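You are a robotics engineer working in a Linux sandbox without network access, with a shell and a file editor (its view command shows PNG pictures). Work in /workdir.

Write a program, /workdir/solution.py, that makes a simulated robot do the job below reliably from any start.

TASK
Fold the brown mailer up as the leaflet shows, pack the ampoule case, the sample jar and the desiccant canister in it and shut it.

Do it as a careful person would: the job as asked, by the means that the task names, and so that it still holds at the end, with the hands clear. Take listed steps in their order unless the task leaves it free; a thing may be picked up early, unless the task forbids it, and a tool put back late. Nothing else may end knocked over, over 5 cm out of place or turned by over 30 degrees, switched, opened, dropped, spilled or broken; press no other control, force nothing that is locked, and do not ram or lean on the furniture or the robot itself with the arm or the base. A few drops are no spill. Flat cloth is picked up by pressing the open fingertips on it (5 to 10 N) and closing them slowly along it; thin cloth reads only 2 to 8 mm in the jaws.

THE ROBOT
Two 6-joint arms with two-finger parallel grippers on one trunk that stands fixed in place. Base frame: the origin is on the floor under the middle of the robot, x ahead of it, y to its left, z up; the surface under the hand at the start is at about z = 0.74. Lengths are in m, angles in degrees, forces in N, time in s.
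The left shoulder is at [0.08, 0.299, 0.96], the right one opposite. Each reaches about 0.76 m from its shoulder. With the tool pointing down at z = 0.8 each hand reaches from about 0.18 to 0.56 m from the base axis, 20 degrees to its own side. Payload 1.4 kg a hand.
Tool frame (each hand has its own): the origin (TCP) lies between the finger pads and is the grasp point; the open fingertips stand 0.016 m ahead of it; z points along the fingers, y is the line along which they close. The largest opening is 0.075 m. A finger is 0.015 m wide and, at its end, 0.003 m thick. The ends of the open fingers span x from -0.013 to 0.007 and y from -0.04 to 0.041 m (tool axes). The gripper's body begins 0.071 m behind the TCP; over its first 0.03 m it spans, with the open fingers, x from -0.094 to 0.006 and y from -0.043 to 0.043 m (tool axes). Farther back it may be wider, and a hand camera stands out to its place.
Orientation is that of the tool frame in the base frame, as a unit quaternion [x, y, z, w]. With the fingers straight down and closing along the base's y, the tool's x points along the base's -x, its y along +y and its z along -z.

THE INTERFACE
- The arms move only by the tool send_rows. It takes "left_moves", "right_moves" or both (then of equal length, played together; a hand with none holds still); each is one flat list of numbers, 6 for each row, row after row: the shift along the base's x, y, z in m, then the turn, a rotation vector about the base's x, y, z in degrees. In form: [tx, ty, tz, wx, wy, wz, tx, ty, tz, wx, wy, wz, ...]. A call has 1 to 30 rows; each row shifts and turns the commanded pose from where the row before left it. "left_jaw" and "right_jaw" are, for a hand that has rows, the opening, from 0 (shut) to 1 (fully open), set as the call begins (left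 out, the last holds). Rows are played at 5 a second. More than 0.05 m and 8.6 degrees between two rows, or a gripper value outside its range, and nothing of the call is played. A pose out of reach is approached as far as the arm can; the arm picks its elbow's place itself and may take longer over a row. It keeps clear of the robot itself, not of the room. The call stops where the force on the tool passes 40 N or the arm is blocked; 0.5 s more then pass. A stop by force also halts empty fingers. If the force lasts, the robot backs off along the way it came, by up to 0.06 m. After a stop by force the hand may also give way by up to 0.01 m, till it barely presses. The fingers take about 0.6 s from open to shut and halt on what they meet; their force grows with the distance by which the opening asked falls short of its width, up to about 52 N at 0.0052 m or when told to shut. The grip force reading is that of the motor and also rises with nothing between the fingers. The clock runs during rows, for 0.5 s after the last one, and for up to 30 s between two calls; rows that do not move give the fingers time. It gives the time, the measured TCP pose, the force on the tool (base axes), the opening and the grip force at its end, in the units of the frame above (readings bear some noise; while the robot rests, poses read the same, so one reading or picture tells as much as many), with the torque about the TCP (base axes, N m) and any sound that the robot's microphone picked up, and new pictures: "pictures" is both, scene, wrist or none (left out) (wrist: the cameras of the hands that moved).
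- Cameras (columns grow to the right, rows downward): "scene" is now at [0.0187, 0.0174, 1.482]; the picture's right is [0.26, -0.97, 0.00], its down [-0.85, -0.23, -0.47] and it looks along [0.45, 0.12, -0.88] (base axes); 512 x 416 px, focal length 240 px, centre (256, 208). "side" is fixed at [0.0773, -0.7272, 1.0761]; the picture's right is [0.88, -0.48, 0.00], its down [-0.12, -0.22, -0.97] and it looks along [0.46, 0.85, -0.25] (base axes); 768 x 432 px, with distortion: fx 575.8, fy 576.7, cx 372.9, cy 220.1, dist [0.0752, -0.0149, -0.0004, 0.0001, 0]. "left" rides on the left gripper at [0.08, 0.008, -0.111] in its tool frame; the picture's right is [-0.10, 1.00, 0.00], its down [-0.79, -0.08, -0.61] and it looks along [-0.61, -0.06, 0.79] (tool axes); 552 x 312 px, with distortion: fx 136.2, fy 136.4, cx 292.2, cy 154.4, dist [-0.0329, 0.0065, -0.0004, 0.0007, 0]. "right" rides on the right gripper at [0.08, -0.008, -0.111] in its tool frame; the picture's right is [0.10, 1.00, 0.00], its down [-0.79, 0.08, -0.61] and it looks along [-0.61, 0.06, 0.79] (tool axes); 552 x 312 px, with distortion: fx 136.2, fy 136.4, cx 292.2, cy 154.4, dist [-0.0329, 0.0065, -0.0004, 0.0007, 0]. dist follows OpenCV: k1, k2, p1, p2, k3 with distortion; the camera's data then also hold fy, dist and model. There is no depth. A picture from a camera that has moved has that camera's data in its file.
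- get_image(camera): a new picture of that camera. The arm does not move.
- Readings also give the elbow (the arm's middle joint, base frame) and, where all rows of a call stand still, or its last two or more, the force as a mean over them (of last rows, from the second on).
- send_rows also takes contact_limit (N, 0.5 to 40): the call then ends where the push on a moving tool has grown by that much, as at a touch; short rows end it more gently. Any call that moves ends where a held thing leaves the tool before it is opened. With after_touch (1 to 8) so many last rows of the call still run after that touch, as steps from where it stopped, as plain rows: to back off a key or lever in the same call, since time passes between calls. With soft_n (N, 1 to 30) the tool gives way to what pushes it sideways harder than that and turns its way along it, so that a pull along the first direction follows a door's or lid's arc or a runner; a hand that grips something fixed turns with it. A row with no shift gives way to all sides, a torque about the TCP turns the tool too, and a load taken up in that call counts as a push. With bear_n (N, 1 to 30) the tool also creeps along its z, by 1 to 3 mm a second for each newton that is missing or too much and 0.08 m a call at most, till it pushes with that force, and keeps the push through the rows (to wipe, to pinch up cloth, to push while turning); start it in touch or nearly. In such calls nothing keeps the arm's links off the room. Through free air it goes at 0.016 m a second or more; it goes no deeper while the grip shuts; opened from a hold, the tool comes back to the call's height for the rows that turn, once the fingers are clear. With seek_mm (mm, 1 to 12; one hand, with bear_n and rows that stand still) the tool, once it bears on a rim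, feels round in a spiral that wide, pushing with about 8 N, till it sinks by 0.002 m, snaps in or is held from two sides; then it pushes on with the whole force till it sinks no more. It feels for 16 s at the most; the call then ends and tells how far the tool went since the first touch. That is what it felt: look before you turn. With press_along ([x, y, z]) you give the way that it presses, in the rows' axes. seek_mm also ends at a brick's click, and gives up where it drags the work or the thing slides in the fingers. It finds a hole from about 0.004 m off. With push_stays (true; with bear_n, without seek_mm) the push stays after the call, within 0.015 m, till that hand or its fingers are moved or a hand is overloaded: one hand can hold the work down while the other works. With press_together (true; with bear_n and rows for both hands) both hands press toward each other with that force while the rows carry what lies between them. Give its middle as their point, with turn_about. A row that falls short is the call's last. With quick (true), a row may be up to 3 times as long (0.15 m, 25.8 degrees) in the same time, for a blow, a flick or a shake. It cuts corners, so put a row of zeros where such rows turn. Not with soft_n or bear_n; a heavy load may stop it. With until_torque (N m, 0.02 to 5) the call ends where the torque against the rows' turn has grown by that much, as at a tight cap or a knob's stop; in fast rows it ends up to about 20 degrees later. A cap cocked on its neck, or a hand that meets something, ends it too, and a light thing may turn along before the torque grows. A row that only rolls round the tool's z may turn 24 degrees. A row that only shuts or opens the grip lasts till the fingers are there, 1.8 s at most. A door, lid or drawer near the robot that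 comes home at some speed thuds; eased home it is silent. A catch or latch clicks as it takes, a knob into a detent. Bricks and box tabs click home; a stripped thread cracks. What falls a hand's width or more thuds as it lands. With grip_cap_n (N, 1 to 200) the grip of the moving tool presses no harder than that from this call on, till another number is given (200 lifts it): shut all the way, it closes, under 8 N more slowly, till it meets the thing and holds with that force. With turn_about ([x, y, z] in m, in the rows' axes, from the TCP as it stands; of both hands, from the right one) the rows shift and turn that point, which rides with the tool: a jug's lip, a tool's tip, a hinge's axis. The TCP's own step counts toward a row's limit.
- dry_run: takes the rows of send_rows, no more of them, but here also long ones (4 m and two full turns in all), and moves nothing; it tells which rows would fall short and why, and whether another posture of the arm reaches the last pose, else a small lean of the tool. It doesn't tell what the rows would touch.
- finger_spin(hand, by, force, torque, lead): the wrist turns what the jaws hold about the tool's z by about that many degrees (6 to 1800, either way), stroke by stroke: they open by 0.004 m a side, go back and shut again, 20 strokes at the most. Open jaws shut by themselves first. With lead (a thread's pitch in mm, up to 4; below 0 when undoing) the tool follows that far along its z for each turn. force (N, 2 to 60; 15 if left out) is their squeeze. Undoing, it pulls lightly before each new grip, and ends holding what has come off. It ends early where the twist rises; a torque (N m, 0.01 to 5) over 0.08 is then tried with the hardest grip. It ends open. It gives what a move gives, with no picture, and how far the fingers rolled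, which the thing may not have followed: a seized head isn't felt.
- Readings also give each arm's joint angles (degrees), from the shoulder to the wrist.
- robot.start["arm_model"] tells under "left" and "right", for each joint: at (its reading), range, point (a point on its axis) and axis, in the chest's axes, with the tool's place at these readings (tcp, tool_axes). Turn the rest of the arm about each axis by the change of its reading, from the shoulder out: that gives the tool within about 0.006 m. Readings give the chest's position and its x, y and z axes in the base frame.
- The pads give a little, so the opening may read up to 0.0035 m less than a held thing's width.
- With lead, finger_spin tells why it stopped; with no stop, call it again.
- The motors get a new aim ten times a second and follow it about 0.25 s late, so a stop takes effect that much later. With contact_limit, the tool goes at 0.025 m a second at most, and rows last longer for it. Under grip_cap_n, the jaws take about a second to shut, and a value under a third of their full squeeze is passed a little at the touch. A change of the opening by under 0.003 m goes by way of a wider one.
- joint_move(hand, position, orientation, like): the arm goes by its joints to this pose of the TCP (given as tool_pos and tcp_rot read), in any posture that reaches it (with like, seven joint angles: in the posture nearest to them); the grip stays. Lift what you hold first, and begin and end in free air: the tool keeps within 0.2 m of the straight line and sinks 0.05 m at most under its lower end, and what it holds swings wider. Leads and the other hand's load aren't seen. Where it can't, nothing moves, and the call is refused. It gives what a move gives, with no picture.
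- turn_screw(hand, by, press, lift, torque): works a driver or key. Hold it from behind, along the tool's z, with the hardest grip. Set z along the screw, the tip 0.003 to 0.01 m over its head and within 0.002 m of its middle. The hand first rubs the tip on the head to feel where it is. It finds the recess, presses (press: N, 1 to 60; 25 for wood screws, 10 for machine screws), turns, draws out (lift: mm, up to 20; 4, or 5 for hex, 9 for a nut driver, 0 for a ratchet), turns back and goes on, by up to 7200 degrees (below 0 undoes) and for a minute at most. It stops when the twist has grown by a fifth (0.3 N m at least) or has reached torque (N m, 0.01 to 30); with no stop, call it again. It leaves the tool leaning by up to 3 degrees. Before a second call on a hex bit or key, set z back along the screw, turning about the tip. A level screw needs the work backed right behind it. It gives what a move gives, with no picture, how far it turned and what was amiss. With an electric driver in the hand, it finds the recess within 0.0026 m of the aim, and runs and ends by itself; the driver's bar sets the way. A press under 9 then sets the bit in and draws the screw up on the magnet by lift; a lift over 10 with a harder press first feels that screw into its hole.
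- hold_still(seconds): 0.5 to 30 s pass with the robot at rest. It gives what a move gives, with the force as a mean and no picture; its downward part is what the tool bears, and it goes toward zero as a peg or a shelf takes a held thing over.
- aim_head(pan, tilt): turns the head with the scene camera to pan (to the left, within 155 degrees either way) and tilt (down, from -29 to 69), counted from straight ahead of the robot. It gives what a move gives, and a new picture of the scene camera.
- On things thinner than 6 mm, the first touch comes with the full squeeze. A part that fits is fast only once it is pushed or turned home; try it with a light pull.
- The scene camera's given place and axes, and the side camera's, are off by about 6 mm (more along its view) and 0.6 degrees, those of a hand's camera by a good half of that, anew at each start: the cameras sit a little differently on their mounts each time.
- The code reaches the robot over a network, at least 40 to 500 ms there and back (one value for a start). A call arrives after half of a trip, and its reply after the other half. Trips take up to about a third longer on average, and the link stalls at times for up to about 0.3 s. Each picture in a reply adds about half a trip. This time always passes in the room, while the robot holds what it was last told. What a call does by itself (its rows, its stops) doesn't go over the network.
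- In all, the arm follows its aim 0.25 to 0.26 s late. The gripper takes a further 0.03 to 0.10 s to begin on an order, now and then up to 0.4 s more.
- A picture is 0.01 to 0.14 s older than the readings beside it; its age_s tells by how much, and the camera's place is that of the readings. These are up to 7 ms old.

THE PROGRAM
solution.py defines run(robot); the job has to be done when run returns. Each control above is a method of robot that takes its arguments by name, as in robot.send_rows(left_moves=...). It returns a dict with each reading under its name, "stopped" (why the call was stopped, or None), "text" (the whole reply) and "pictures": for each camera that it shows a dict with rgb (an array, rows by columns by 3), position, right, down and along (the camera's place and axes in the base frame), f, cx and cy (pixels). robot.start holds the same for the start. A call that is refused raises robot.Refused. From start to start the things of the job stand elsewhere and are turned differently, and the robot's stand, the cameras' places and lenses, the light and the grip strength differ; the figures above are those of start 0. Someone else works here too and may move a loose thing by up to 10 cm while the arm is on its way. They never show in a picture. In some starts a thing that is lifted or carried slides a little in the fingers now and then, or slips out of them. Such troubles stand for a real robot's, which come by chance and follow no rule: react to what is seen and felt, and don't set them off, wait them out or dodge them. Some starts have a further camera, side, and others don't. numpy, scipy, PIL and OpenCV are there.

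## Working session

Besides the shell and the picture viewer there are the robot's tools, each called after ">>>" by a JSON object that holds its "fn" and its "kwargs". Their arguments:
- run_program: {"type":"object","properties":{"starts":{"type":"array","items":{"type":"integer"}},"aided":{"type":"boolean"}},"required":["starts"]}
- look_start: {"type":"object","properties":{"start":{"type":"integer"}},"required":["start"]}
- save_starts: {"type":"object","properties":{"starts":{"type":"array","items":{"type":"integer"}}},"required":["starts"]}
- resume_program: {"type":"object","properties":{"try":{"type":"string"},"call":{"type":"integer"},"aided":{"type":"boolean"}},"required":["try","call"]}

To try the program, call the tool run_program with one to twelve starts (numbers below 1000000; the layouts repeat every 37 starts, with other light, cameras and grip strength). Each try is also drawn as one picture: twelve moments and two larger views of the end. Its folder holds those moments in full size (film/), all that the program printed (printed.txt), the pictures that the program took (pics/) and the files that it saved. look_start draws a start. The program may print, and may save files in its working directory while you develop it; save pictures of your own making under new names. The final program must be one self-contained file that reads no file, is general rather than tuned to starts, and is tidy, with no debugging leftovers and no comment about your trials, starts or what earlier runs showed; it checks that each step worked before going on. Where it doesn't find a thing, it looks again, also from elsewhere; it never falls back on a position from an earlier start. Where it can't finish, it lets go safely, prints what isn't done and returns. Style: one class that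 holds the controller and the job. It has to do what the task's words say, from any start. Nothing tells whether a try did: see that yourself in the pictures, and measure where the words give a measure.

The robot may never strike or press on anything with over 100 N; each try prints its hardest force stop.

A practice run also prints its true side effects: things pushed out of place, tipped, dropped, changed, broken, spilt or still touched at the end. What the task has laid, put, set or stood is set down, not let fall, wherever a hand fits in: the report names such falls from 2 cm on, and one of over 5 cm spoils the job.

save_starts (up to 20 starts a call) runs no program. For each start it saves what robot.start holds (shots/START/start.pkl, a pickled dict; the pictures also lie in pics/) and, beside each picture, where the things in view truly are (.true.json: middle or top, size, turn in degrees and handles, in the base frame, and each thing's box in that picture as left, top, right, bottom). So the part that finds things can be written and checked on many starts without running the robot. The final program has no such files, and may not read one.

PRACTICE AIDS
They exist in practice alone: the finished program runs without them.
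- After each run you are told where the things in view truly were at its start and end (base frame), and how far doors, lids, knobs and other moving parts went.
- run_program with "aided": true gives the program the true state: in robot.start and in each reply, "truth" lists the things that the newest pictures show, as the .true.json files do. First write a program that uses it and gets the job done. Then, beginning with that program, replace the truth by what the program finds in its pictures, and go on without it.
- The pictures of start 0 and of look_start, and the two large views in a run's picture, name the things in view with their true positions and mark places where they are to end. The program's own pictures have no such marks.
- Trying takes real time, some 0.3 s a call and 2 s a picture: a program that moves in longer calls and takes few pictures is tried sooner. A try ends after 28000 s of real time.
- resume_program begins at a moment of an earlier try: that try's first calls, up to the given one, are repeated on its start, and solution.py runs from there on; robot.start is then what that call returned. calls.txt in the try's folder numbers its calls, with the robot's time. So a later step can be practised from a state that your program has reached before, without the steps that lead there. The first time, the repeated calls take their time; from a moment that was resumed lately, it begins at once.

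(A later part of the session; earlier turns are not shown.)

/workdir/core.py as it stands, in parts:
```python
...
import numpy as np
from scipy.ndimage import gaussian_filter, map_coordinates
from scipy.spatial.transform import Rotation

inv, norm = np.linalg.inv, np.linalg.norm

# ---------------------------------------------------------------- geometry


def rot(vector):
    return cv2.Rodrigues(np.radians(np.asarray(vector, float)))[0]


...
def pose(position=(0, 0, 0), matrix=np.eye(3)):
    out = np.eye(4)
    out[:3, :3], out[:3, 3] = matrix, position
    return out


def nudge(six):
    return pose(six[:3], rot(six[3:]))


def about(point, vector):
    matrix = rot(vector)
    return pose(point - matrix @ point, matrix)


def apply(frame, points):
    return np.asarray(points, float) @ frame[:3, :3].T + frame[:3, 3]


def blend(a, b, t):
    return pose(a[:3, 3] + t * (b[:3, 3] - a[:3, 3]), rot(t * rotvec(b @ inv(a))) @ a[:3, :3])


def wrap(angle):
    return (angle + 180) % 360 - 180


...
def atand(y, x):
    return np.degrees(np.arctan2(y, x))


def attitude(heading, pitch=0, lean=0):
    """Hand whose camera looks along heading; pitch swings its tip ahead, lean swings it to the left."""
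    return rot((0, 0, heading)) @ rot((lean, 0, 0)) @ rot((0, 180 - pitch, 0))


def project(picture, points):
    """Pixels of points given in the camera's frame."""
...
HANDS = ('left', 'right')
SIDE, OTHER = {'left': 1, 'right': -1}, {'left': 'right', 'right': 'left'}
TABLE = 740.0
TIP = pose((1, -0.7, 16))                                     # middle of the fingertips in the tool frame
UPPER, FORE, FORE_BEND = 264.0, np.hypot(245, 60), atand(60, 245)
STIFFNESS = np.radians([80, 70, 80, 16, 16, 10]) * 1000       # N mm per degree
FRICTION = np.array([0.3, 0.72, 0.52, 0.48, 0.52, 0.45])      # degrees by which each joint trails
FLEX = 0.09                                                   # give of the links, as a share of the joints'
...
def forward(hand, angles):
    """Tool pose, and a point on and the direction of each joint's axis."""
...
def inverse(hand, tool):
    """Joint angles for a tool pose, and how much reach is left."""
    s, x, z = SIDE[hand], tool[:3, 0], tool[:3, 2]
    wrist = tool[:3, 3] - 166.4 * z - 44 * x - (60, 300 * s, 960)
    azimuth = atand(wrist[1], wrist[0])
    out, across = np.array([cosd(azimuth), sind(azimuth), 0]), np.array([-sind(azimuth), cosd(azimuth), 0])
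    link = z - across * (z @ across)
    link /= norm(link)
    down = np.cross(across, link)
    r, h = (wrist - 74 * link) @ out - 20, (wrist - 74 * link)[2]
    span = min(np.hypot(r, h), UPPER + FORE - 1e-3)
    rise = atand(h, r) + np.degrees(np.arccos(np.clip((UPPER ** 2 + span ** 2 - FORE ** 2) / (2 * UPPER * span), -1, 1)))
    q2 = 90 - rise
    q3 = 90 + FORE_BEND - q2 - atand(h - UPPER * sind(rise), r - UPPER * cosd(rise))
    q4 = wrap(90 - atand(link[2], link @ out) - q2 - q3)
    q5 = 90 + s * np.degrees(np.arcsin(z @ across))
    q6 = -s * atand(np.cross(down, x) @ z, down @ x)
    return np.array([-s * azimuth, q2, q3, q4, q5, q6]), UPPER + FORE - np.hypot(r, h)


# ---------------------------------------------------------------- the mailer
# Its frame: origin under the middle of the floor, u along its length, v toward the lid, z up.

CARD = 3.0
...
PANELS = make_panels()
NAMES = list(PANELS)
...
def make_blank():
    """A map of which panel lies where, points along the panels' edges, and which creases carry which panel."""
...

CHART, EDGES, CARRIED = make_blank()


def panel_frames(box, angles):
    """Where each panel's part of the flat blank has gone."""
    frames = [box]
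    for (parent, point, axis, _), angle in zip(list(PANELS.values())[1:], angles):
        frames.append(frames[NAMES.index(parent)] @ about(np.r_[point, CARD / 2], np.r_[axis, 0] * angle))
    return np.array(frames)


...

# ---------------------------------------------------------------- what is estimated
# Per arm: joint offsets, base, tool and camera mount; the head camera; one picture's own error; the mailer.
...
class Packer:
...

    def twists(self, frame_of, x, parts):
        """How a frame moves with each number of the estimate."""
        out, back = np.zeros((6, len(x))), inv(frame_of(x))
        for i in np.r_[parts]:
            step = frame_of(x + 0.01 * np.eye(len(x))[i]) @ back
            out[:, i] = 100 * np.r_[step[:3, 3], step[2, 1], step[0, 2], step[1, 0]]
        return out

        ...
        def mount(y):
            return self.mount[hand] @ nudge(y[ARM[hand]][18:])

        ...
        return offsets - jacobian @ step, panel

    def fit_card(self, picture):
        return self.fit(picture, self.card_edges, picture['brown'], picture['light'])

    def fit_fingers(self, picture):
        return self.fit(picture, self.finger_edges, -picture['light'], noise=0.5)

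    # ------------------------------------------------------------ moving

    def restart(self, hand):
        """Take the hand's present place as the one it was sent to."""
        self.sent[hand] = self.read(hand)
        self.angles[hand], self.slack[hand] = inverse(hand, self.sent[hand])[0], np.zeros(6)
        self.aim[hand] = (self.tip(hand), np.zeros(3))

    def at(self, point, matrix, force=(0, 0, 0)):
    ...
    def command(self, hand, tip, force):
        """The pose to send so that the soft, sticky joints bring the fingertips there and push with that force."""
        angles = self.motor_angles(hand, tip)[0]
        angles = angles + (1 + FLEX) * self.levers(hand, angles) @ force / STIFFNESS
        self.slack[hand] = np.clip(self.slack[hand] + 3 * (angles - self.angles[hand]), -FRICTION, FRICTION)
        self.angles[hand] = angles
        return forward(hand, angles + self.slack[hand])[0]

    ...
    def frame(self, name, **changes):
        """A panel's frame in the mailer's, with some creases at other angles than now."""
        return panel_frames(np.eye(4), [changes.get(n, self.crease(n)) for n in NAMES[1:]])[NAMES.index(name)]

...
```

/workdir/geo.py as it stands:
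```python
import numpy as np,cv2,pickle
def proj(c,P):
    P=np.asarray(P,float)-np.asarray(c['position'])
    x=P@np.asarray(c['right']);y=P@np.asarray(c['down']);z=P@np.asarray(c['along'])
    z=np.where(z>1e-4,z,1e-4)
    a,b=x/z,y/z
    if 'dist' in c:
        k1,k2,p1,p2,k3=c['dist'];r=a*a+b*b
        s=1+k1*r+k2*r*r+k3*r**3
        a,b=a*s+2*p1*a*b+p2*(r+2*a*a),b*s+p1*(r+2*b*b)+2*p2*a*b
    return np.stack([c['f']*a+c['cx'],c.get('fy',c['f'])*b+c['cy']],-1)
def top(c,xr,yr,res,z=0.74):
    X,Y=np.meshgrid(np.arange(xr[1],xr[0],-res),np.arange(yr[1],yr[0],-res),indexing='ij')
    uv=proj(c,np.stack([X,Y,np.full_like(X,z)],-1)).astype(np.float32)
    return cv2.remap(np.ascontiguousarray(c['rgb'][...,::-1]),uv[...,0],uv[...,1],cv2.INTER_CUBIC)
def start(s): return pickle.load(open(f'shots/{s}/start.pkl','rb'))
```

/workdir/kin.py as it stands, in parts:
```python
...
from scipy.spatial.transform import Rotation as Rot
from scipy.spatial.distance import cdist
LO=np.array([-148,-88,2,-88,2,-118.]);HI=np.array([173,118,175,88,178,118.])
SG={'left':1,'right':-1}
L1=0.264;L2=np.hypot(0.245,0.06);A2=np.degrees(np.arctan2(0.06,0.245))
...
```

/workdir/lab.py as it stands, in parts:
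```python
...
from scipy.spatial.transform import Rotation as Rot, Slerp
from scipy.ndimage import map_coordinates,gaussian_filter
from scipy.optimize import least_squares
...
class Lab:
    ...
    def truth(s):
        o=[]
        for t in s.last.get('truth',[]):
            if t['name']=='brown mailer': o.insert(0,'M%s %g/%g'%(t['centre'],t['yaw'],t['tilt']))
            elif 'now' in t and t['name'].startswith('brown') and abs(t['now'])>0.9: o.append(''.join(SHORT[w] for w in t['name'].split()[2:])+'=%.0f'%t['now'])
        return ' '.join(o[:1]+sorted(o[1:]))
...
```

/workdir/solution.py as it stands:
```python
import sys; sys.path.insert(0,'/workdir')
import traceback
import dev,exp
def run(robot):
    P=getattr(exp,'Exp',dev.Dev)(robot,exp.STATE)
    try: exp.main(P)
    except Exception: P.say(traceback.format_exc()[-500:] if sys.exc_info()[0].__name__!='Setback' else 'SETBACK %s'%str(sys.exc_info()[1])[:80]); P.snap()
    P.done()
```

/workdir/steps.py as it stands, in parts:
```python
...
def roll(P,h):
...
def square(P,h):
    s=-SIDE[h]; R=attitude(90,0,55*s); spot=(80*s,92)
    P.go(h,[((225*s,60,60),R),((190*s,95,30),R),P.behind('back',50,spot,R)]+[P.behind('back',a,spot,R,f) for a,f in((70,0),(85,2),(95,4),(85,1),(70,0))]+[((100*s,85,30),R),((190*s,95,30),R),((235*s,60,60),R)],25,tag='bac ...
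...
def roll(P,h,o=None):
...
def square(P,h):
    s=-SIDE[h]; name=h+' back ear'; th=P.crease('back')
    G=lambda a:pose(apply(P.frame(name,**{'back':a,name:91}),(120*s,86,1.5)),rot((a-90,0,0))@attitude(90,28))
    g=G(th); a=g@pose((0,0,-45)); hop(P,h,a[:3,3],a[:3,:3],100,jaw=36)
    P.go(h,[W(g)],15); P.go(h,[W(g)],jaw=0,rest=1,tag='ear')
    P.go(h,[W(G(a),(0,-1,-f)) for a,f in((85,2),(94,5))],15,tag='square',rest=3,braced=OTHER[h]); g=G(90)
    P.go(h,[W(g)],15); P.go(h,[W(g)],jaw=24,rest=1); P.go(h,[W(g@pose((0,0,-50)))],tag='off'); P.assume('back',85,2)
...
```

View /workdir/v/a.png

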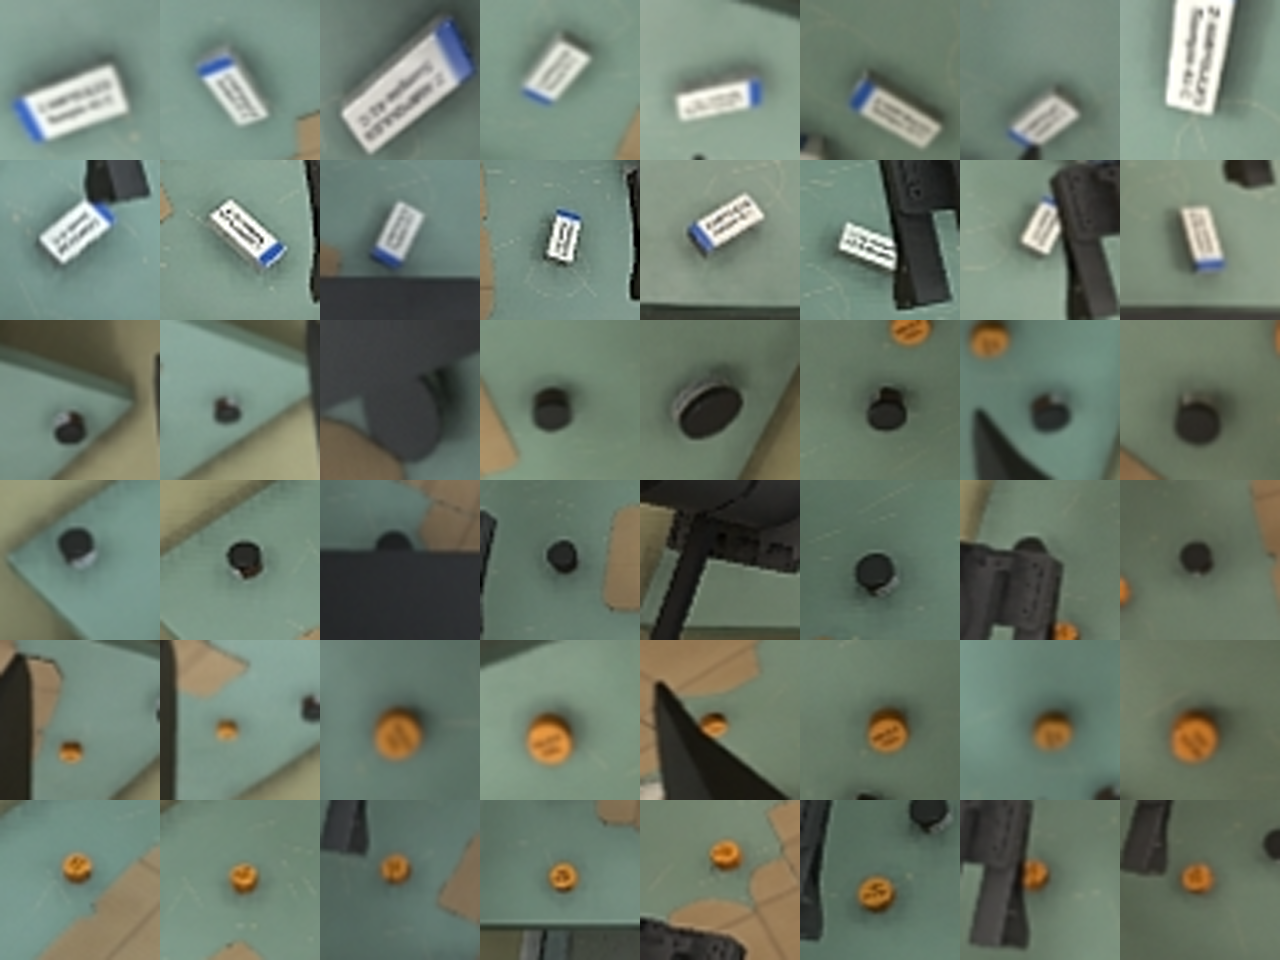

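```bash
cd /workdir; mkdir -p old; cp core.py steps.py dev.py mock.py old/
python - <<'E'
s=open('core.py').read()
head=s[:s.index("# ---------------------------------------------------------------- what is estimated")]
head=head.replace("from scipy.spatial.transform import Rotation\n","from scipy.spatial.distance import cdist\nfrom scipy.spatial.transform import Rotation\n")
head=head.replace("span = min(np.hypot(r, h), UPPER + FORE - 1e-3)","span = min(np.hypot(r, h), UPPER + FORE - 4)")
head=head.replace('''def blend(a, b, t):''','''def shifted(frame, shift):
    return pose(frame[:3, 3] + shift, frame[:3, :3])


def on_table(place):
    """The frame at (x, y, yaw)."""
    return pose((place[0], place[1], TABLE), rot((0, 0, place[2])))


def way(frame, force=(0, 0, 0)):
    """A frame as a waypoint."""
    return frame[:3, 3], frame[:3, :3], force


def blend(a, b, t):''')
head=head.replace("inv, norm = np.linalg.inv, np.linalg.norm\n","inv, norm = np.linalg.inv, np.linalg.norm\nTABLE = 740.0\nFREE = np.zeros(3)                                            # no force\n").replace("TABLE = 740.0\nTIP","TIP")
head=head.replace('''def attitude(heading''','''def ramp(value, low, high):
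    return np.clip((value - low) / (high - low), 0, 1)


def attitude(heading''')
head=head.replace('''# ---------------------------------------------------------------- the mailer
''','''def arm_spheres(hand, angles, gap=0):
    """Centres and radii of spheres that cover the hand and the arm."""
    def chain(a, b, count):
        return list(np.linspace(a, b, count))

    tool, joints, _ = forward(hand, angles)
    parts = chain((-44, 0, -112, 35), (-44, 0, -200, 35), 4) + chain((0, 0, -125, 10), (60, 8 * SIDE[hand], -122, 10), 4)
    for s in (1, -1):
        parts += chain((0, s * (gap / 2 + 1), 10, 7), (-22, s * (gap / 2 + 8), -52, 24), 5)
        parts += chain((-14, 26 * s, -88, 22), (-76, 26 * s, -88, 22), 3)
    parts = np.array(parts + [(88, 8 * SIDE[hand], -121, 20)])
    parts[:, :3] = apply(tool, parts[:, :3])
    links = chain(joints[4], joints[3], 3) + chain(joints[3], joints[2], 6) + chain(joints[2], joints[1], 6)
    return np.vstack([parts, np.c_[links, [40] * len(links)]])


def apart(a, b):
    """The room between two sets of spheres."""
    return (cdist(a[:, :3], b[:, :3]) - a[:, 3:] - b[:, 3]).min()


# The plate on which the arms stand.
PLATE_MIDDLE, PLATE_HALF = np.array([45, 0, 817]), np.array([122, 425, 30])

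# ---------------------------------------------------------------- the mailer
''')
open('p0.py','w').write(head)
E
cat > p1.py <<'E'
# ---------------------------------------------------------------- the things to pack
# Length, width, the height at which it is looked for, and its place in the mailer.

THINGS = {'ampoule case': (70, 30, 16, (40, 0)), 'desiccant canister': (30, 30, 11, (-10, -20)),
          'sample jar': (37, 37, 21, (-37, 16))}

# ---------------------------------------------------------------- what is estimated
# Per arm: joint offsets, base, tool and camera mount; the head camera; one picture's own error; the mailer.

ARM = {'left': slice(0, 24), 'right': slice(24, 48)}
HEAD, SHOT, BOX, CREASES = slice(48, 54), slice(54, 60), slice(60, 63), slice(63, 62 + len(NAMES))
INDEX = {name: CREASES.start + k for k, name in enumerate(NAMES[1:])}
ARM_MEAN = [0, 0.5, 0.8, 0, 0, 0] + [0, 0, 0, 0, -0.9, 0] + [0, 0, -2, 0, 0, 0] + [0] * 6
ARM_SPREAD = [0.4, 0.5, 0.5, 2, 1.6, 1.6] + [10, 3, 3, 0.4, 0.4, 0.4] + [1, 1, 1, 0.3, 0.3, 1] + [2.5, 2.5, 5] + [0.25] * 3
SHOT_SPREAD = [0.7] * 3 + [0.2] * 3
CAMERAS = ('scene',) + HANDS
# The part of the bench that is mapped: its middle, half its size, and the size of a cell.
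BENCH = ((480, 0), (360, 680), 4)


def cells(middle, half, size):
    """The points of a level grid."""
    axes = [m + size * np.arange(-int(h / size), int(h / size) + 1) for m, h in zip(middle, half)]
    return np.stack(np.meshgrid(*axes, indexing='ij'), -1).astype(float)


def brownness(tone):
    """1 for card, -1 for what is not, 0 for what is hidden, too dark to tell or may lie on card."""
    red, yellow, light = np.moveaxis(tone, -1, 0)
    card = np.minimum(ramp(red, 0.12, 0.3), ramp(yellow, -0.04, 0.12))
    return np.nan_to_num((2 * card - 1) * np.maximum(ramp(light, -1.0, -0.6), ramp(card, 0.7, 1) * ramp(light, -1.6, -1.3))
                         * (1 - ramp(yellow, 0.55, 0.7)))


class Packer:
    def __init__(self, robot):
        self.robot, self.now = robot, robot.start
        self.x = np.r_[ARM_MEAN, ARM_MEAN, np.zeros(CREASES.stop - 48)]
        self.cov = np.diag(np.r_[ARM_SPREAD, ARM_SPREAD, [5] * 3, [0.5] * 3, SHOT_SPREAD, 8, 8, 2,
                                 [0.3] * len(INDEX)] ** 2)
        self.mount = {h: inv(self.read(h)) @ self.stated(self.now['pictures'][h]) for h in HANDS}
        self.sent, self.aim, self.angles, self.slack = {}, {}, {}, {}
        self.jaw = {hand: 75 for hand in HANDS}
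        self.adrift = set()                                   # hands whose last command the robot changed
        self.clicks = 0
        self.things, self.packed, self.locked = {}, set(), set()
        self.room = self.footing = None
        for hand in HANDS:
            self.restart(hand)

    # ------------------------------------------------------------ readings and estimates

    def read(self, hand):
        return pose(1000 * np.array(self.now[hand + '_tool_pos']),
                    Rotation.from_quat(self.now[hand + '_tcp_rot']).as_matrix())

    def gap(self, hand):
        return 1000 * self.now[hand + '_finger_gap']

    @staticmethod
    def stated(picture):
        axes = np.array([picture[k] for k in ('right', 'down', 'along')]).T
        return pose(1000 * np.array(picture['position']), Rotation.from_matrix(axes).as_matrix())

    def arm_errors(self, hand, x):
        e, base = x[ARM[hand]], np.array([60, 300 * SIDE[hand], 920])
        return e[:6], pose(e[6:9]) @ about(base, e[9:12]), nudge(e[12:18]), nudge(e[18:])

    def tool(self, hand, angles, x):
        offsets, base, tool, _ = self.arm_errors(hand, x)
        return base @ forward(hand, angles + offsets)[0] @ tool

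    def tip(self, hand):
        """Where the fingertips really are."""
        return self.tool(hand, inverse(hand, self.read(hand))[0] - FLEX * self.strain(hand), self.x) @ TIP

    def strain(self, hand):
        """How far a load holds each joint back from its command."""
        return inverse(hand, self.sent[hand])[0] - self.slack[hand] - inverse(hand, self.read(hand))[0]

    @staticmethod
    def levers(hand, angles):
        tool, points, axes = forward(hand, angles)
        return np.cross(axes, (tool @ TIP)[:3, 3] - points)

    def effort(self, hand):
        """The force with which the fingertips push, in the mailer's frame."""
        levers = self.levers(hand, inverse(hand, self.read(hand))[0]) / (STIFFNESS * FRICTION)[:, None]
        return np.linalg.lstsq(levers, self.strain(hand) / FRICTION, rcond=None)[0] @ self.box()[:3, :3]

    def where(self, hand, frame=np.eye(4)):
        """The fingertips in a frame that is given in the mailer's."""
        return (inv(self.box() @ frame) @ self.tip(hand))[:3, 3]

    def motor_angles(self, hand, tip):
        offsets, base, tool, _ = self.arm_errors(hand, self.x)
        angles, reach = inverse(hand, inv(base) @ tip @ inv(tool @ TIP))
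        return angles - offsets, reach

    def spheres(self, hand, tip, gap=0):
        return arm_spheres(hand, inverse(hand, tip @ inv(TIP))[0], gap)

    def box(self, x=None):
        return on_table((self.x if x is None else x)[BOX])

    def crease(self, name):
        return self.x[INDEX[name]]

    def assume(self, part, mean, spread):
        """Forget what was known of a part of the estimate and start it anew."""
        if isinstance(part, str):
            part = slice(INDEX[part], INDEX[part] + 1)
        self.x[part] = mean
        self.cov[part, :] = self.cov[:, part] = 0
        self.cov[part, part] = np.diag(np.broadcast_to(np.square(spread), self.x[part].shape))

    # ------------------------------------------------------------ pictures

    def shoot(self, camera):
        """A picture, its colours relative to the bench's, and the readings that go with it."""
        picture = self.now['pictures'].get(camera) or self.robot.get_image(camera=camera)['pictures'][camera]
        rgb = cv2.GaussianBlur(picture['rgb'].astype(np.float32), (5, 5), 0.6)
        red, green, blue = np.moveaxis(np.log(rgb + 4), -1, 0)
        tone = np.dstack([red - green, green - blue, green])
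        lit = tone[(tone[..., 2] > 4.1) & (tone[..., 1] > -0.1)]
        tone -= np.median(lit[lit[:, 0] < np.percentile(lit[:, 0], 5) + 0.07], 0)
        return dict(picture, name=camera, tone=tone, brown=rgb[..., 0] - rgb[..., 1], light=rgb.mean(2),
                    angles=inverse(camera, self.read(camera))[0] if camera in HANDS else None,
                    robot=np.vstack([self.spheres(h, self.tip(h), self.gap(h)) for h in HANDS]))

    def camera(self, picture, x=None):
        x, name = self.x if x is None else x, picture['name']
        if name not in HANDS:
            return self.stated(picture) @ nudge(x[HEAD]) @ nudge(x[SHOT])
        return (self.tool(name, picture['angles'], x) @ TIP @ nudge(x[SHOT]) @ inv(TIP)
                @ self.mount[name] @ nudge(x[ARM[name]][18:]))

    def from_above(self, picture, grid, height=0):
        """The picture's colours on a level grid; nan where the robot is in the way."""
        camera = self.camera(picture)
        eye, points = camera[:3, 3], np.dstack([grid, np.full(grid.shape[:2], TABLE + height)])
        local = apply(inv(camera), points)
        pixels = np.where(local[..., 2:] > 0.3 * norm(local, axis=2)[..., None], project(picture, local), -9)
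        tone = cv2.remap(picture['tone'], pixels.astype(np.float32), None, cv2.INTER_LINEAR, borderValue=[np.nan] * 3)
        rays = points[::3, ::3] - eye
        centres, radii = picture['robot'][:, :3] - eye, picture['robot'][:, 3]
        around_eye = norm(centres, axis=1) < 45
        limits = np.sqrt((centres[~around_eye] ** 2).sum(1) - radii[~around_eye] ** 2)
        hidden = ((rays / norm(rays, axis=2)[..., None]) @ centres[~around_eye].T > limits).any(2)
        for level in (PLATE_MIDDLE[2] + PLATE_HALF[2], PLATE_MIDDLE[2] - PLATE_HALF[2]):
            crossing = eye + rays * ((level - eye[2]) / rays[..., 2:])
            hidden |= (abs(crossing - PLATE_MIDDLE) < PLATE_HALF + 5).all(2)
        tone[cv2.resize(hidden.astype(np.float32), grid.shape[1::-1]) > 0.3] = np.nan
        return tone

    # ------------------------------------------------------------ finding the mailer by its area

    def view(self, picture, grid):
        """What is needed to compare the mailer's model with a picture."""
        tone = self.from_above(picture, grid)
        brown = brownness(tone)
        weight = ramp(brown, 0.3, 0.9)
        shade = np.nan_to_num(tone[..., 2])
        return dict(eye=self.camera(picture)[:3, 3], grid=grid, brown=brown, weight=weight,
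                    shade=weight * (shade - np.average(shade, weights=weight + 1e-9)))

    @staticmethod
    def paint(view, frames):
        """Which panel each cell of a view should show, counted from 1."""
        eye, grid = view['eye'], view['grid']
        labels = np.zeros(grid.shape[:2], np.uint8)
        corners = np.einsum('nij,nj->ni', frames[CORNER_PANEL, :3], CORNERS)
        flat = eye[:2] + (corners - eye)[:, :2] * ((eye[2] - TABLE) / np.maximum(eye[2] - corners[:, 2:], 15))
        flat = np.round((flat - grid[0, 0])[:, ::-1] * 16 / (grid[1, 0, 0] - grid[0, 0, 0])).astype(np.int32)
        middles = np.array([np.bincount(CORNER_PANEL, c) for c in corners.T]).T / np.bincount(CORNER_PANEL)[:, None]
        for k in np.argsort(middles[:, 2] - 0.2 * norm((middles - eye)[:, :2], axis=1)):
            cv2.fillPoly(labels, [flat[CORNER_PANEL == k]], int(k) + 1, shift=4)
        return labels

    def match(self, views, x):
        """How well the model covers just the card, with each panel evenly shaded."""
        frames, score = panel_frames(self.box(x), x[CREASES]), 0
        for view in views:
            labels = self.paint(view, frames)
            inside = labels > 0
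            count, shade = (np.bincount(labels[inside], view[key][inside], 1) for key in ('weight', 'shade'))
            score += view['brown'][inside].sum() + 6 * (shade ** 2 / (count + 20)).sum()
        return score

    def agreement(self, view):
        """The share of the model's area that the picture confirms."""
        brown = view['brown'][self.paint(view, panel_frames(self.box(), self.x[CREASES])) > 0]
        return brown.clip(0).sum() / (abs(brown).sum() + 50)

    def scan(self, views, x, ranges):
        """Improve the estimate one number at a time, each within its range; gives the score and the estimate."""
        x = x.copy()
        for share in (1, 1, 0.25):
            for i, (low, high) in ranges.items():
                span = share * (high - low)
                values = np.linspace(max(low, x[i] - span), min(high, x[i] + span), int(np.clip(span / 7, 6, 16)))
                values = np.r_[x[i], values]
                scores = [self.match(views, np.r_[x[:i], value, x[i + 1:]]) for value in values]
                x[i] = values[np.argmax(scores)]
        return max(scores), x

    def search(self, picture, turn=180):
        """Look for the mailer, in the shape that it is believed to have, all over the bench."""
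        view = self.view(picture, cells((420, 60), (560, 640), 5))
        x, best = self.x.copy(), (-np.inf, None)
        for yaw in self.x[BOX][2] + np.arange(-turn, turn, 5):
            x[BOX] = 420, 60, yaw
            shape = self.paint(view, panel_frames(self.box(x), x[CREASES]))[56:-56, 72:-72] > 0
            scores = cv2.matchTemplate(view['brown'].astype(np.float32), shape.astype(np.float32), cv2.TM_CCORR)
            i, j = np.unravel_index(scores.argmax(), scores.shape)
            best = max(best, (scores[i, j], (420 + 5 * (i - 56), 60 + 5 * (j - 72), wrap(yaw))))
        self.x[BOX] = best[1]

    def inspect(self, doubts=(), guesses=({},), cameras=CAMERAS, slip=14):
        """Find the mailer anew, and the creases in doubt, each within its range, from the best of some guesses."""
        pictures, doubts = [self.shoot(camera) for camera in cameras], dict(doubts)
        for last in (False, True):
            grid = cells(apply(self.box(), (0, 50, 0))[:2], (300, 300), 2.5)
            views = [self.view(picture, grid) for picture in pictures]
            ranges = {i: (self.x[i] - d, self.x[i] + d) for i, d in zip(np.r_[BOX], (slip, slip, slip / 2))}
            ranges.update({INDEX[name]: limits for name, limits in doubts.items()})
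            starts = [self.x.copy() for _ in guesses]
            for x, guess in zip(starts, guesses):
                x[[INDEX[name] for name in guess]] = list(guess.values())
            self.x = max((self.scan(views, x, ranges) for x in starts), key=lambda found: found[0])[1]
            at_limit = any(min(self.x[i] - ranges[i][0], ranges[i][1] - self.x[i]) < 0.5 for i in np.r_[BOX])
            if self.agreement(views[0]) > 0.85 and (last or not at_limit):
                break
            if last:
                raise RuntimeError('the mailer is not seen as expected')
            self.search(pictures[0])
        self.assume(BOX, self.x[BOX], (4, 4, 1.5))
        for name in doubts:
            self.assume(name, self.crease(name), 3)
        for picture in pictures:
            self.fit_card(picture)

E
python - <<'E'
s=open('core.py').read()
a=s.index("    def twists(self"); b=s.index("    # ------------------------------------------------------------ moving")
t="    # ------------------------------------------------------------ fitting edges\n\n"+s[a:b]
open('p2.py','w').write(t)
h=open('p0.py').read()
h=h.replace("CHART, EDGES, CARRIED = make_blank()\n","""CHART, EDGES, CARRIED = make_blank()
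CORNERS = np.array([(u, v, CARD / 2, 1) for _, _, _, outline in PANELS.values() for u, v in outline])
CORNER_PANEL = np.array([k for k, (_, _, _, outline) in enumerate(PANELS.values()) for _ in outline])
""")
h=h.replace("from scipy.ndimage import gaussian_filter, map_coordinates","from scipy.ndimage import map_coordinates")
open('p0.py','w').write(h)
E
cat > p3.py <<'E'
    # ------------------------------------------------------------ finding the things and the free bench

    def spot(self, picture, name, grid):
        """The best match for a thing on a grid: its score and its (x, y, yaw)."""
        length, width, height, _ = THINGS[name]
        tone, size = self.from_above(picture, grid, height), grid[1, 0, 0] - grid[0, 0, 0]
        seen = np.isfinite(tone[..., 0]).astype(np.float32)
        red, yellow, light = np.moveaxis(np.nan_to_num(tone), -1, 0)
        blue = ramp(-yellow, 0.25, 0.45)
        colour = {'ampoule case': np.maximum(blue, ramp(red - 1.5 * yellow, 0.08, 0.2) * ramp(light, -1.0, -0.7)),
                  'desiccant canister': ramp(yellow, 0.35, 0.6) * ramp(red, 0.3, 0.45),
                  'sample jar': ramp(-light, 0.45, 0.8) * ramp(-yellow, -0.4, -0.2)}[name]
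        offsets, best = cells((0, 0), (54, 54), size), (-np.inf, None, None)

        def mean(values, kernel):
            kernel = (kernel / kernel.sum()).astype(np.float32)
            return cv2.filter2D(values, -1, kernel, borderType=cv2.BORDER_CONSTANT)

        for yaw in range(0, 180, 12) if length > width else [0]:
            along, across = np.moveaxis(abs(offsets @ rot((0, 0, yaw))[:2, :2]), -1, 0)
            out = np.maximum(along - length / 2, across - width / 2) if length > width else np.hypot(along, across) - width / 2
            inside, ring = out < 0, (out > 5) & (out < 14)
            score = (mean(colour, inside) / (0.2 + 0.8 * mean(seen, inside))
                     - 1.5 * (mean(colour, ring) + 0.02) / (mean(seen, ring) + 0.02))
            if length > width:
                score -= 0.5 * (1 - ramp(mean(blue, out < 3), 0.01, 0.05))
            peak = np.unravel_index(score.argmax(), score.shape)
            best = max(best, (score[peak], peak, yaw))
        score, peak, yaw = best
        along, across = np.moveaxis((grid - grid[peak]) @ rot((0, 0, yaw))[:2, :2], -1, 0)
        window = (abs(along) < length / 2 + 5) & (abs(across) < width / 2 + 6)
        if seen[window].mean() < 0.97 or score < 0.3:
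            return score - 0.1, np.r_[grid[peak], yaw]
        weights = colour[window] + 1e-9
        (xx, xy), (_, yy) = np.cov(grid[window].T, aweights=weights)
        return score, np.r_[np.average(grid[window], 0, weights), atand(2 * xy, xx - yy) / 2]

    def find(self, name, pictures, near=None):
        """Look for a thing in these pictures, all over the bench or near a place; gives whether it was seen."""
        grid = cells(*BENCH[:2], 3) if near is None else cells(near[:2], (150, 150), 1.5)
        score, place = max((self.spot(picture, name, grid) for picture in pictures), key=lambda found: found[0])
        if score > 0.4:
            self.things[name] = place
        return score > 0.4

    def map_bench(self, pictures):
        """Chart how far each spot is from anything in the way, and how far inside the bench's near edge."""
        grid = cells(*BENCH)
        tones = np.array([self.from_above(picture, grid) for picture in pictures])
        green = ((abs(tones[..., 0]) < 0.09) & (abs(tones[..., 1]) < 0.11) & (tones[..., 2] > -0.7)).any(0)
        green = cv2.morphologyEx(green.astype(np.uint8), cv2.MORPH_OPEN, np.ones((4, 4), np.uint8))
        _, labels, sizes, _ = cv2.connectedComponentsWithStats(green)
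        green = np.isin(labels, 1 + np.flatnonzero(sizes[1:, 4] > 0.15 * sizes[1:, 4].max()))
        hull = cv2.approxPolyDP(cv2.convexHull(grid[green].astype(np.float32)), 12, True)[:, 0].astype(float)
        footing, beyond = np.full(green.shape, np.inf), np.zeros(green.shape, bool)
        for a, b in zip(hull, np.roll(hull, -1, 0)):
            inward = (b - a)[::-1] * (-1, 1) / norm(b - a)
            if a @ inward > 0:
                footing = np.minimum(footing, (grid - a) @ inward)
            else:
                beyond |= (grid - a) @ inward < 0
        taken = np.isfinite(tones[..., 0]).any(0) & ~green & (footing > 12)
        view = self.view(pictures[0], grid)
        blank = self.paint(view, panel_frames(self.box(), self.x[CREASES])) > 0
        taken &= cv2.dilate(blank.astype(np.uint8), np.ones((9, 9), np.uint8)) == 0
        for name, place in self.things.items():
            taken &= norm(grid - place[:2], axis=2) > THINGS[name][0] / 2 + 26
        taken = cv2.morphologyEx((taken | beyond).astype(np.uint8), cv2.MORPH_OPEN, np.ones((3, 3), np.uint8))
        self.room = BENCH[2] * (cv2.distanceTransform(1 - taken, cv2.DIST_L2, 5) - cv2.distanceTransform(taken, cv2.DIST_L2, 5))
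        self.footing = np.minimum(footing, 1000)

    @staticmethod
    def charted(chart, points):
        """A chart's values at these points."""
        middle, half, size = BENCH
        cell = (np.asarray(points)[..., :2] - middle + half) / size
        return map_coordinates(chart, np.moveaxis(cell, -1, 0), order=1, mode='nearest')

E
cat > mk.sh <<'E'
cd /workdir; cat p0.py p1.py p2.py p3.py p4.py p5.py p6.py > job.py
E
cat > p4.py <<'E'
    def restart(self, hand):
        """Take the hand's present place as the one it was sent to."""
        self.sent[hand] = self.read(hand)
        self.angles[hand], self.slack[hand] = inverse(hand, self.sent[hand])[0], np.zeros(6)
        self.aim[hand] = (self.tip(hand), FREE)
E
: > p5.py; : > p6.py; sh mk.sh
cat > t1.py <<'E'
import sys,time,pickle
from job import *
from geo import start; from tr import truth
np.set_printoptions(precision=1,suppress=True,linewidth=200)
class R: pass
ims=[]
for s in range(37):
    r=R(); r.start=start(s); P=Packer(r); T=truth(s); t0=time.time()
    pics=[P.shoot(c) for c in CAMERAS]; P.search(pics[0]); b0=P.x[BOX].copy(); t1=time.time()
    try: P.inspect(cameras=['scene'])
    except RuntimeError as e: print(e)
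    m=T['brown mailer']; tb=np.r_[np.array(m['centre'][:2])*1e3,m['yaw']]; t2=time.time()
    out=[]
    for n in THINGS:
        sc,pl=P.spot(pics[0],n,cells(*BENCH[:2],3)); t=T.get(n)
        if sc>.4: P.things[n]=pl
        out.append('%.2f %s'%(sc,'-' if t is None else '%d'%norm(pl[:2]-np.array(t['centre'][:2])*1e3))+(' %d'%((pl[2]-t['yaw']+90)%180-90) if t and n[0]=='a' else ''))
    print(s,(b0-tb).round(),(P.x[BOX]-tb).round(),'|'.join(out),'%.1f %.1f %.1f'%(t1-t0,t2-t1,time.time()-t2))
E
python t1.py
```

```text
0 [6. 3. 2.] [ 2.  6. -0.] 0.94 2 1|0.89 3|0.94 4 0.7 0.7 1.7
1 [-1.  6.  0.] [1. 5. 0.] 0.93 9 0|-0.13 1049|0.92 5 0.6 0.7 1.8
2 [-1.  1.  2.] [ 1. -0. -0.] 0.94 2 -2|0.86 1|0.91 2 0.7 0.7 1.8
3 [-6. -1.  1.] [-7. -1. -1.] 0.95 9 0|0.79 5|0.60 358 0.8 0.7 1.9
4 [-5. -1.  2.] [-7. -0.  1.] 0.96 6 1|0.96 8|0.87 12 0.6 0.7 1.9
5 [17.  7.  2.] [12. 12. -0.] 0.74 435 67|0.61 12|0.48 1067 0.6 0.7 1.7
6 [8. 2. 1.] [ 8.  3. -1.] 0.81 4 -4|0.88 10|0.57 11 0.6 0.6 1.5
7 [10. -9. -1.] [ 5. -8. -0.] 0.11 367 -58|0.94 11|0.58 10 0.6 0.6 1.8
8 [ -4. -10.  -1.] [-1. -9.  0.] 0.27 8 6|-0.13 665|0.55 760 0.6 0.8 1.8
9 [10.  5.  0.] [9. 4. 0.] 0.49 13 2|0.82 5|0.91 2 0.7 0.6 1.7
10 [ 0. -9.  1.] [ 0. -6.  0.] 0.57 373 35|-0.13 1032|0.94 6 0.7 0.7 1.6
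11 [ 2. -5. -2.] [ 3. -0.  0.] 0.94 10 0|0.91 4|0.89 0 0.6 0.7 1.8
12 [15. -1. -3.] [ 8.  3. -1.] 0.93 8 0|0.23 18|0.49 790 0.6 0.6 1.6
13 [-23.   2.  -2.] [-13.   0.   0.] 0.93 12 1|0.93 16|0.91 17 0.6 0.6 1.4
14 [-6. 17. -2.] [-6. 14.  1.] 0.19 14 -2|0.92 14|0.44 148 0.5 0.6 1.7
15 [-5.  6.  1.] [-6.  9.  0.] 0.58 9 0|0.85 10|0.81 10 0.6 0.5 1.9
16 [22.  1. -3.] [18. -3. -0.] 0.95 11 -1|0.93 18|0.88 20 0.6 0.7 1.9
17 [-3.  2. -2.] [-2. -2.  0.] 0.95 3 0|0.89 6|0.95 7 0.6 0.8 1.6
18 [ 7.  5. -1.] [8. 4. 0.] 0.45 9 3|0.78 6|0.88 4 0.7 0.8 2.1
19 [ 6.  6. -2.] [ 6.  5. -0.] 0.92 9 0|0.92 7|0.58 107 0.6 0.7 2.0
20 [2. 5. 1.] [ 2.  4. -0.] 0.58 25 59|0.89 2|0.70 3 1.0 0.8 1.9
21 [ 4. -5.  1.] [ 1. -5.  0.] 0.40 5 -4|0.88 4|0.57 7 0.7 0.6 1.7
22 [ 3. -6. -2.] [-2. -5. -0.] 0.14 300 -8|-0.13 809|0.64 6 0.7 0.7 1.9
23 [ 2. -6. -2.] [ 2. -5. -0.] 0.88 6 0|0.95 5|0.67 8 0.7 0.9 1.9
24 [12.  1. -2.] [10.  2.  0.] 0.76 12 2|-0.13 1063|0.68 6 0.7 0.7 1.8
25 [14. 13. -1.] [11. 11. -0.] 0.05 355 59|0.88 13|0.86 10 0.6 0.6 2.0
26 [-9. -4.  2.] [-11.  -4.   0.] 0.76 9 2|-0.13 1103|0.92 14 0.6 0.6 1.7
27 [-5. -1. -3.] [-6. -0. -1.] 0.95 7 0|0.89 4|0.57 401 0.4 0.5 1.7
28 [ 1. -6. -1.] [ 1. -9.  0.] 0.74 10 -1|-0.13 1137|0.87 12 0.8 0.6 2.0
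29 [-1.  7.  1.] [ 2. 10.  0.] 0.75 9 -4|-0.11 332|0.92 7 0.7 0.7 1.8
30 [10.  4. -2.] [ 6.  3. -1.] 0.82 6 -3|0.91 6|0.65 225 0.8 0.7 2.0
31 [ 0. 20.  2.] [-3. 18.  1.] 0.95 19 1|0.87 17|0.48 15 0.6 0.7 2.2
32 [14. -1.  3.] [6. 3. 1.] -0.01 613 34|0.29 3|0.65 263 0.8 0.8 2.1
33 [12.  2.  3.] [7. 3. 0.] 0.94 8 0|0.95 6|0.68 144 0.8 0.7 1.3
34 [-2. -5. -2.] [-3. -5.  0.] 0.11 528 49|0.79 6|0.61 323 0.7 0.6 1.8
35 [10. 16. -1.] [11. 14.  0.] 0.95 16 0|0.94 15|0.89 16 0.8 0.7 1.7
36 [-1. 12. -1.] [-1.  9. -0.] 0.25 9 -3|-0.13 943|0.43 73 0.6 0.6 1.7
```

```bash
cd /workdir; python - <<'E'
s=open('p3.py').read()
s=s.replace('''        offsets, best = cells''','''        ground = np.maximum((abs(red) < 0.1) & (abs(yellow) < 0.13), (red > 0.17) & (yellow > 0.08)) * (1 - colour)
        offsets, best = cells''')
s=s.replace('''                     - 1.5 * (mean(colour, ring) + 0.02) / (mean(seen, ring) + 0.02))''','''                     - (mean(seen * (1 - ground) + 0.5 * colour, ring) + 0.02) / (mean(seen, ring) + 0.02))''')
s=s.replace("ramp(yellow, 0.35, 0.6) * ramp(red, 0.3, 0.45)","ramp(yellow, 0.42, 0.65) * ramp(red, 0.35, 0.5)")
open('p3.py','w').write(s)
E
sh mk.sh
cat > t1.py <<'E'
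import sys,time,pickle
from job import *
from geo import start; from tr import truth
np.set_printoptions(precision=1,suppress=True,linewidth=200)
class R: pass
ims=[]; res={n:([],[]) for n in THINGS}
for s in range(37):
    r=R(); r.start=start(s); P=Packer(r); T=truth(s)
    pics=[P.shoot(c) for c in CAMERAS]; P.search(pics[0])
    for n in THINGS:
        sc,pl=P.spot(pics[0],n,cells(*BENCH[:2],3)); t=T.get(n)
        ok=t is not None and norm(pl[:2]-np.array(t['centre'][:2])*1e3)<26; res[n][ok].append(round(float(sc),2))
        if sc>.4 and ok: P.things[n]=pl
    P.map_bench(pics[:1])
    g=cells(*BENCH); p=pics[0]; px=project(p,apply(inv(P.camera(p)),np.dstack([g,g[...,0]*0+740]))).astype(np.float32)
    im=cv2.remap(np.ascontiguousarray(p['rgb'][...,::-1]),px,None,cv2.INTER_LINEAR); im[P.room<0,2]=230; im[P.footing<0,0]=200
    im=np.ascontiguousarray(im[::-1,::-1]); cv2.putText(im,str(s),(4,18),0,0.6,(0,255,255),2); ims.append(cv2.resize(im,(300,160)))
for n,(bad,good) in res.items(): print(n,sorted(bad),sorted(good))
ims+=[ims[0]*0]*3
cv2.imwrite('v/a.png',np.vstack([np.hstack(ims[i:i+5]) for i in range(0,40,5)]))
E
python t1.py
```

```text
Traceback (most recent call last):
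  File "/workdir/t1.py", line 12, in <module>
    ok=t is not None and norm(pl[:2]-np.array(t['centre'][:2])*1e3)<26; res[n][ok].append(round(float(sc),2))
                                                                        ~~~~~~^^^^
TypeError: tuple indices must be integers or slices, not numpy.bool
```

View /workdir/v/a.png

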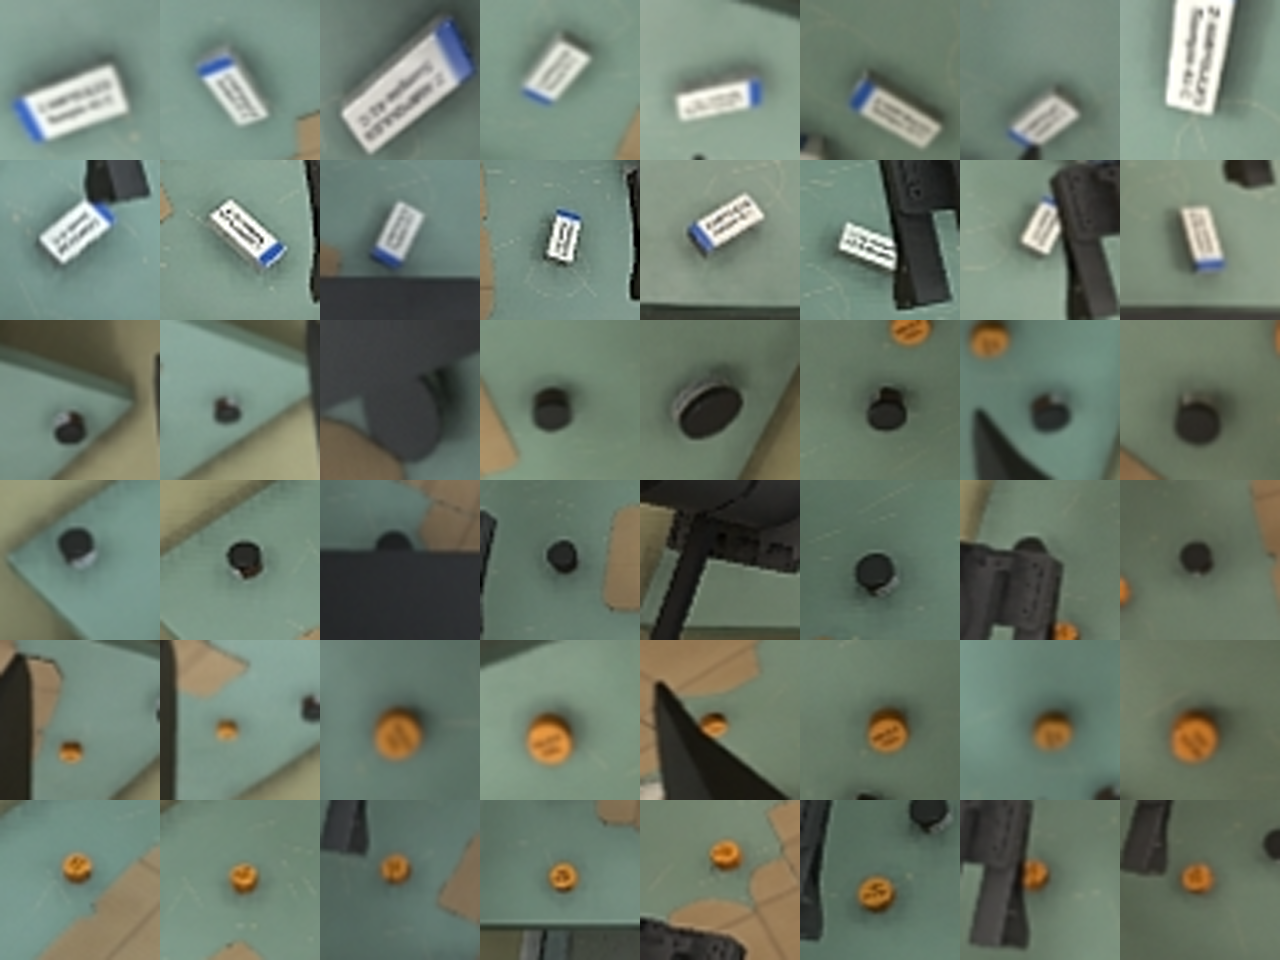

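```bash
cd /workdir; sed -i 's/res\[n\]\[ok\]/res[n][int(ok)]/' t1.py; python t1.py
```

```text
ampoule case [-0.04, -0.04, 0.02, 0.04, 0.21, 0.56, 0.75] [0.2, 0.27, 0.29, 0.41, 0.51, 0.52, 0.58, 0.6, 0.7, 0.74, 0.75, 0.77, 0.8, 0.84, 0.86, 0.88, 0.92, 0.94, 0.94, 0.94, 0.94, 0.94, 0.95, 0.95, 0.95, 0.95, 0.95, 0.96, 0.96, 0.97]
desiccant canister [-0.12, -0.12, -0.12, -0.12, -0.12, -0.12, -0.12, -0.12, -0.12, -0.12, 0.03, 0.75] [0.27, 0.49, 0.51, 0.56, 0.6, 0.63, 0.64, 0.64, 0.66, 0.67, 0.68, 0.68, 0.69, 0.7, 0.71, 0.72, 0.74, 0.75, 0.77, 0.79, 0.79, 0.82, 0.83, 0.83, 0.87]
sample jar [0.33, 0.39, 0.43, 0.44, 0.46, 0.49, 0.53, 0.55, 0.6, 0.61, 0.63, 0.63, 0.63, 0.7, 0.86] [0.53, 0.56, 0.57, 0.63, 0.64, 0.7, 0.8, 0.82, 0.86, 0.87, 0.88, 0.88, 0.89, 0.91, 0.92, 0.92, 0.92, 0.93, 0.93, 0.93, 0.95, 0.96]
```

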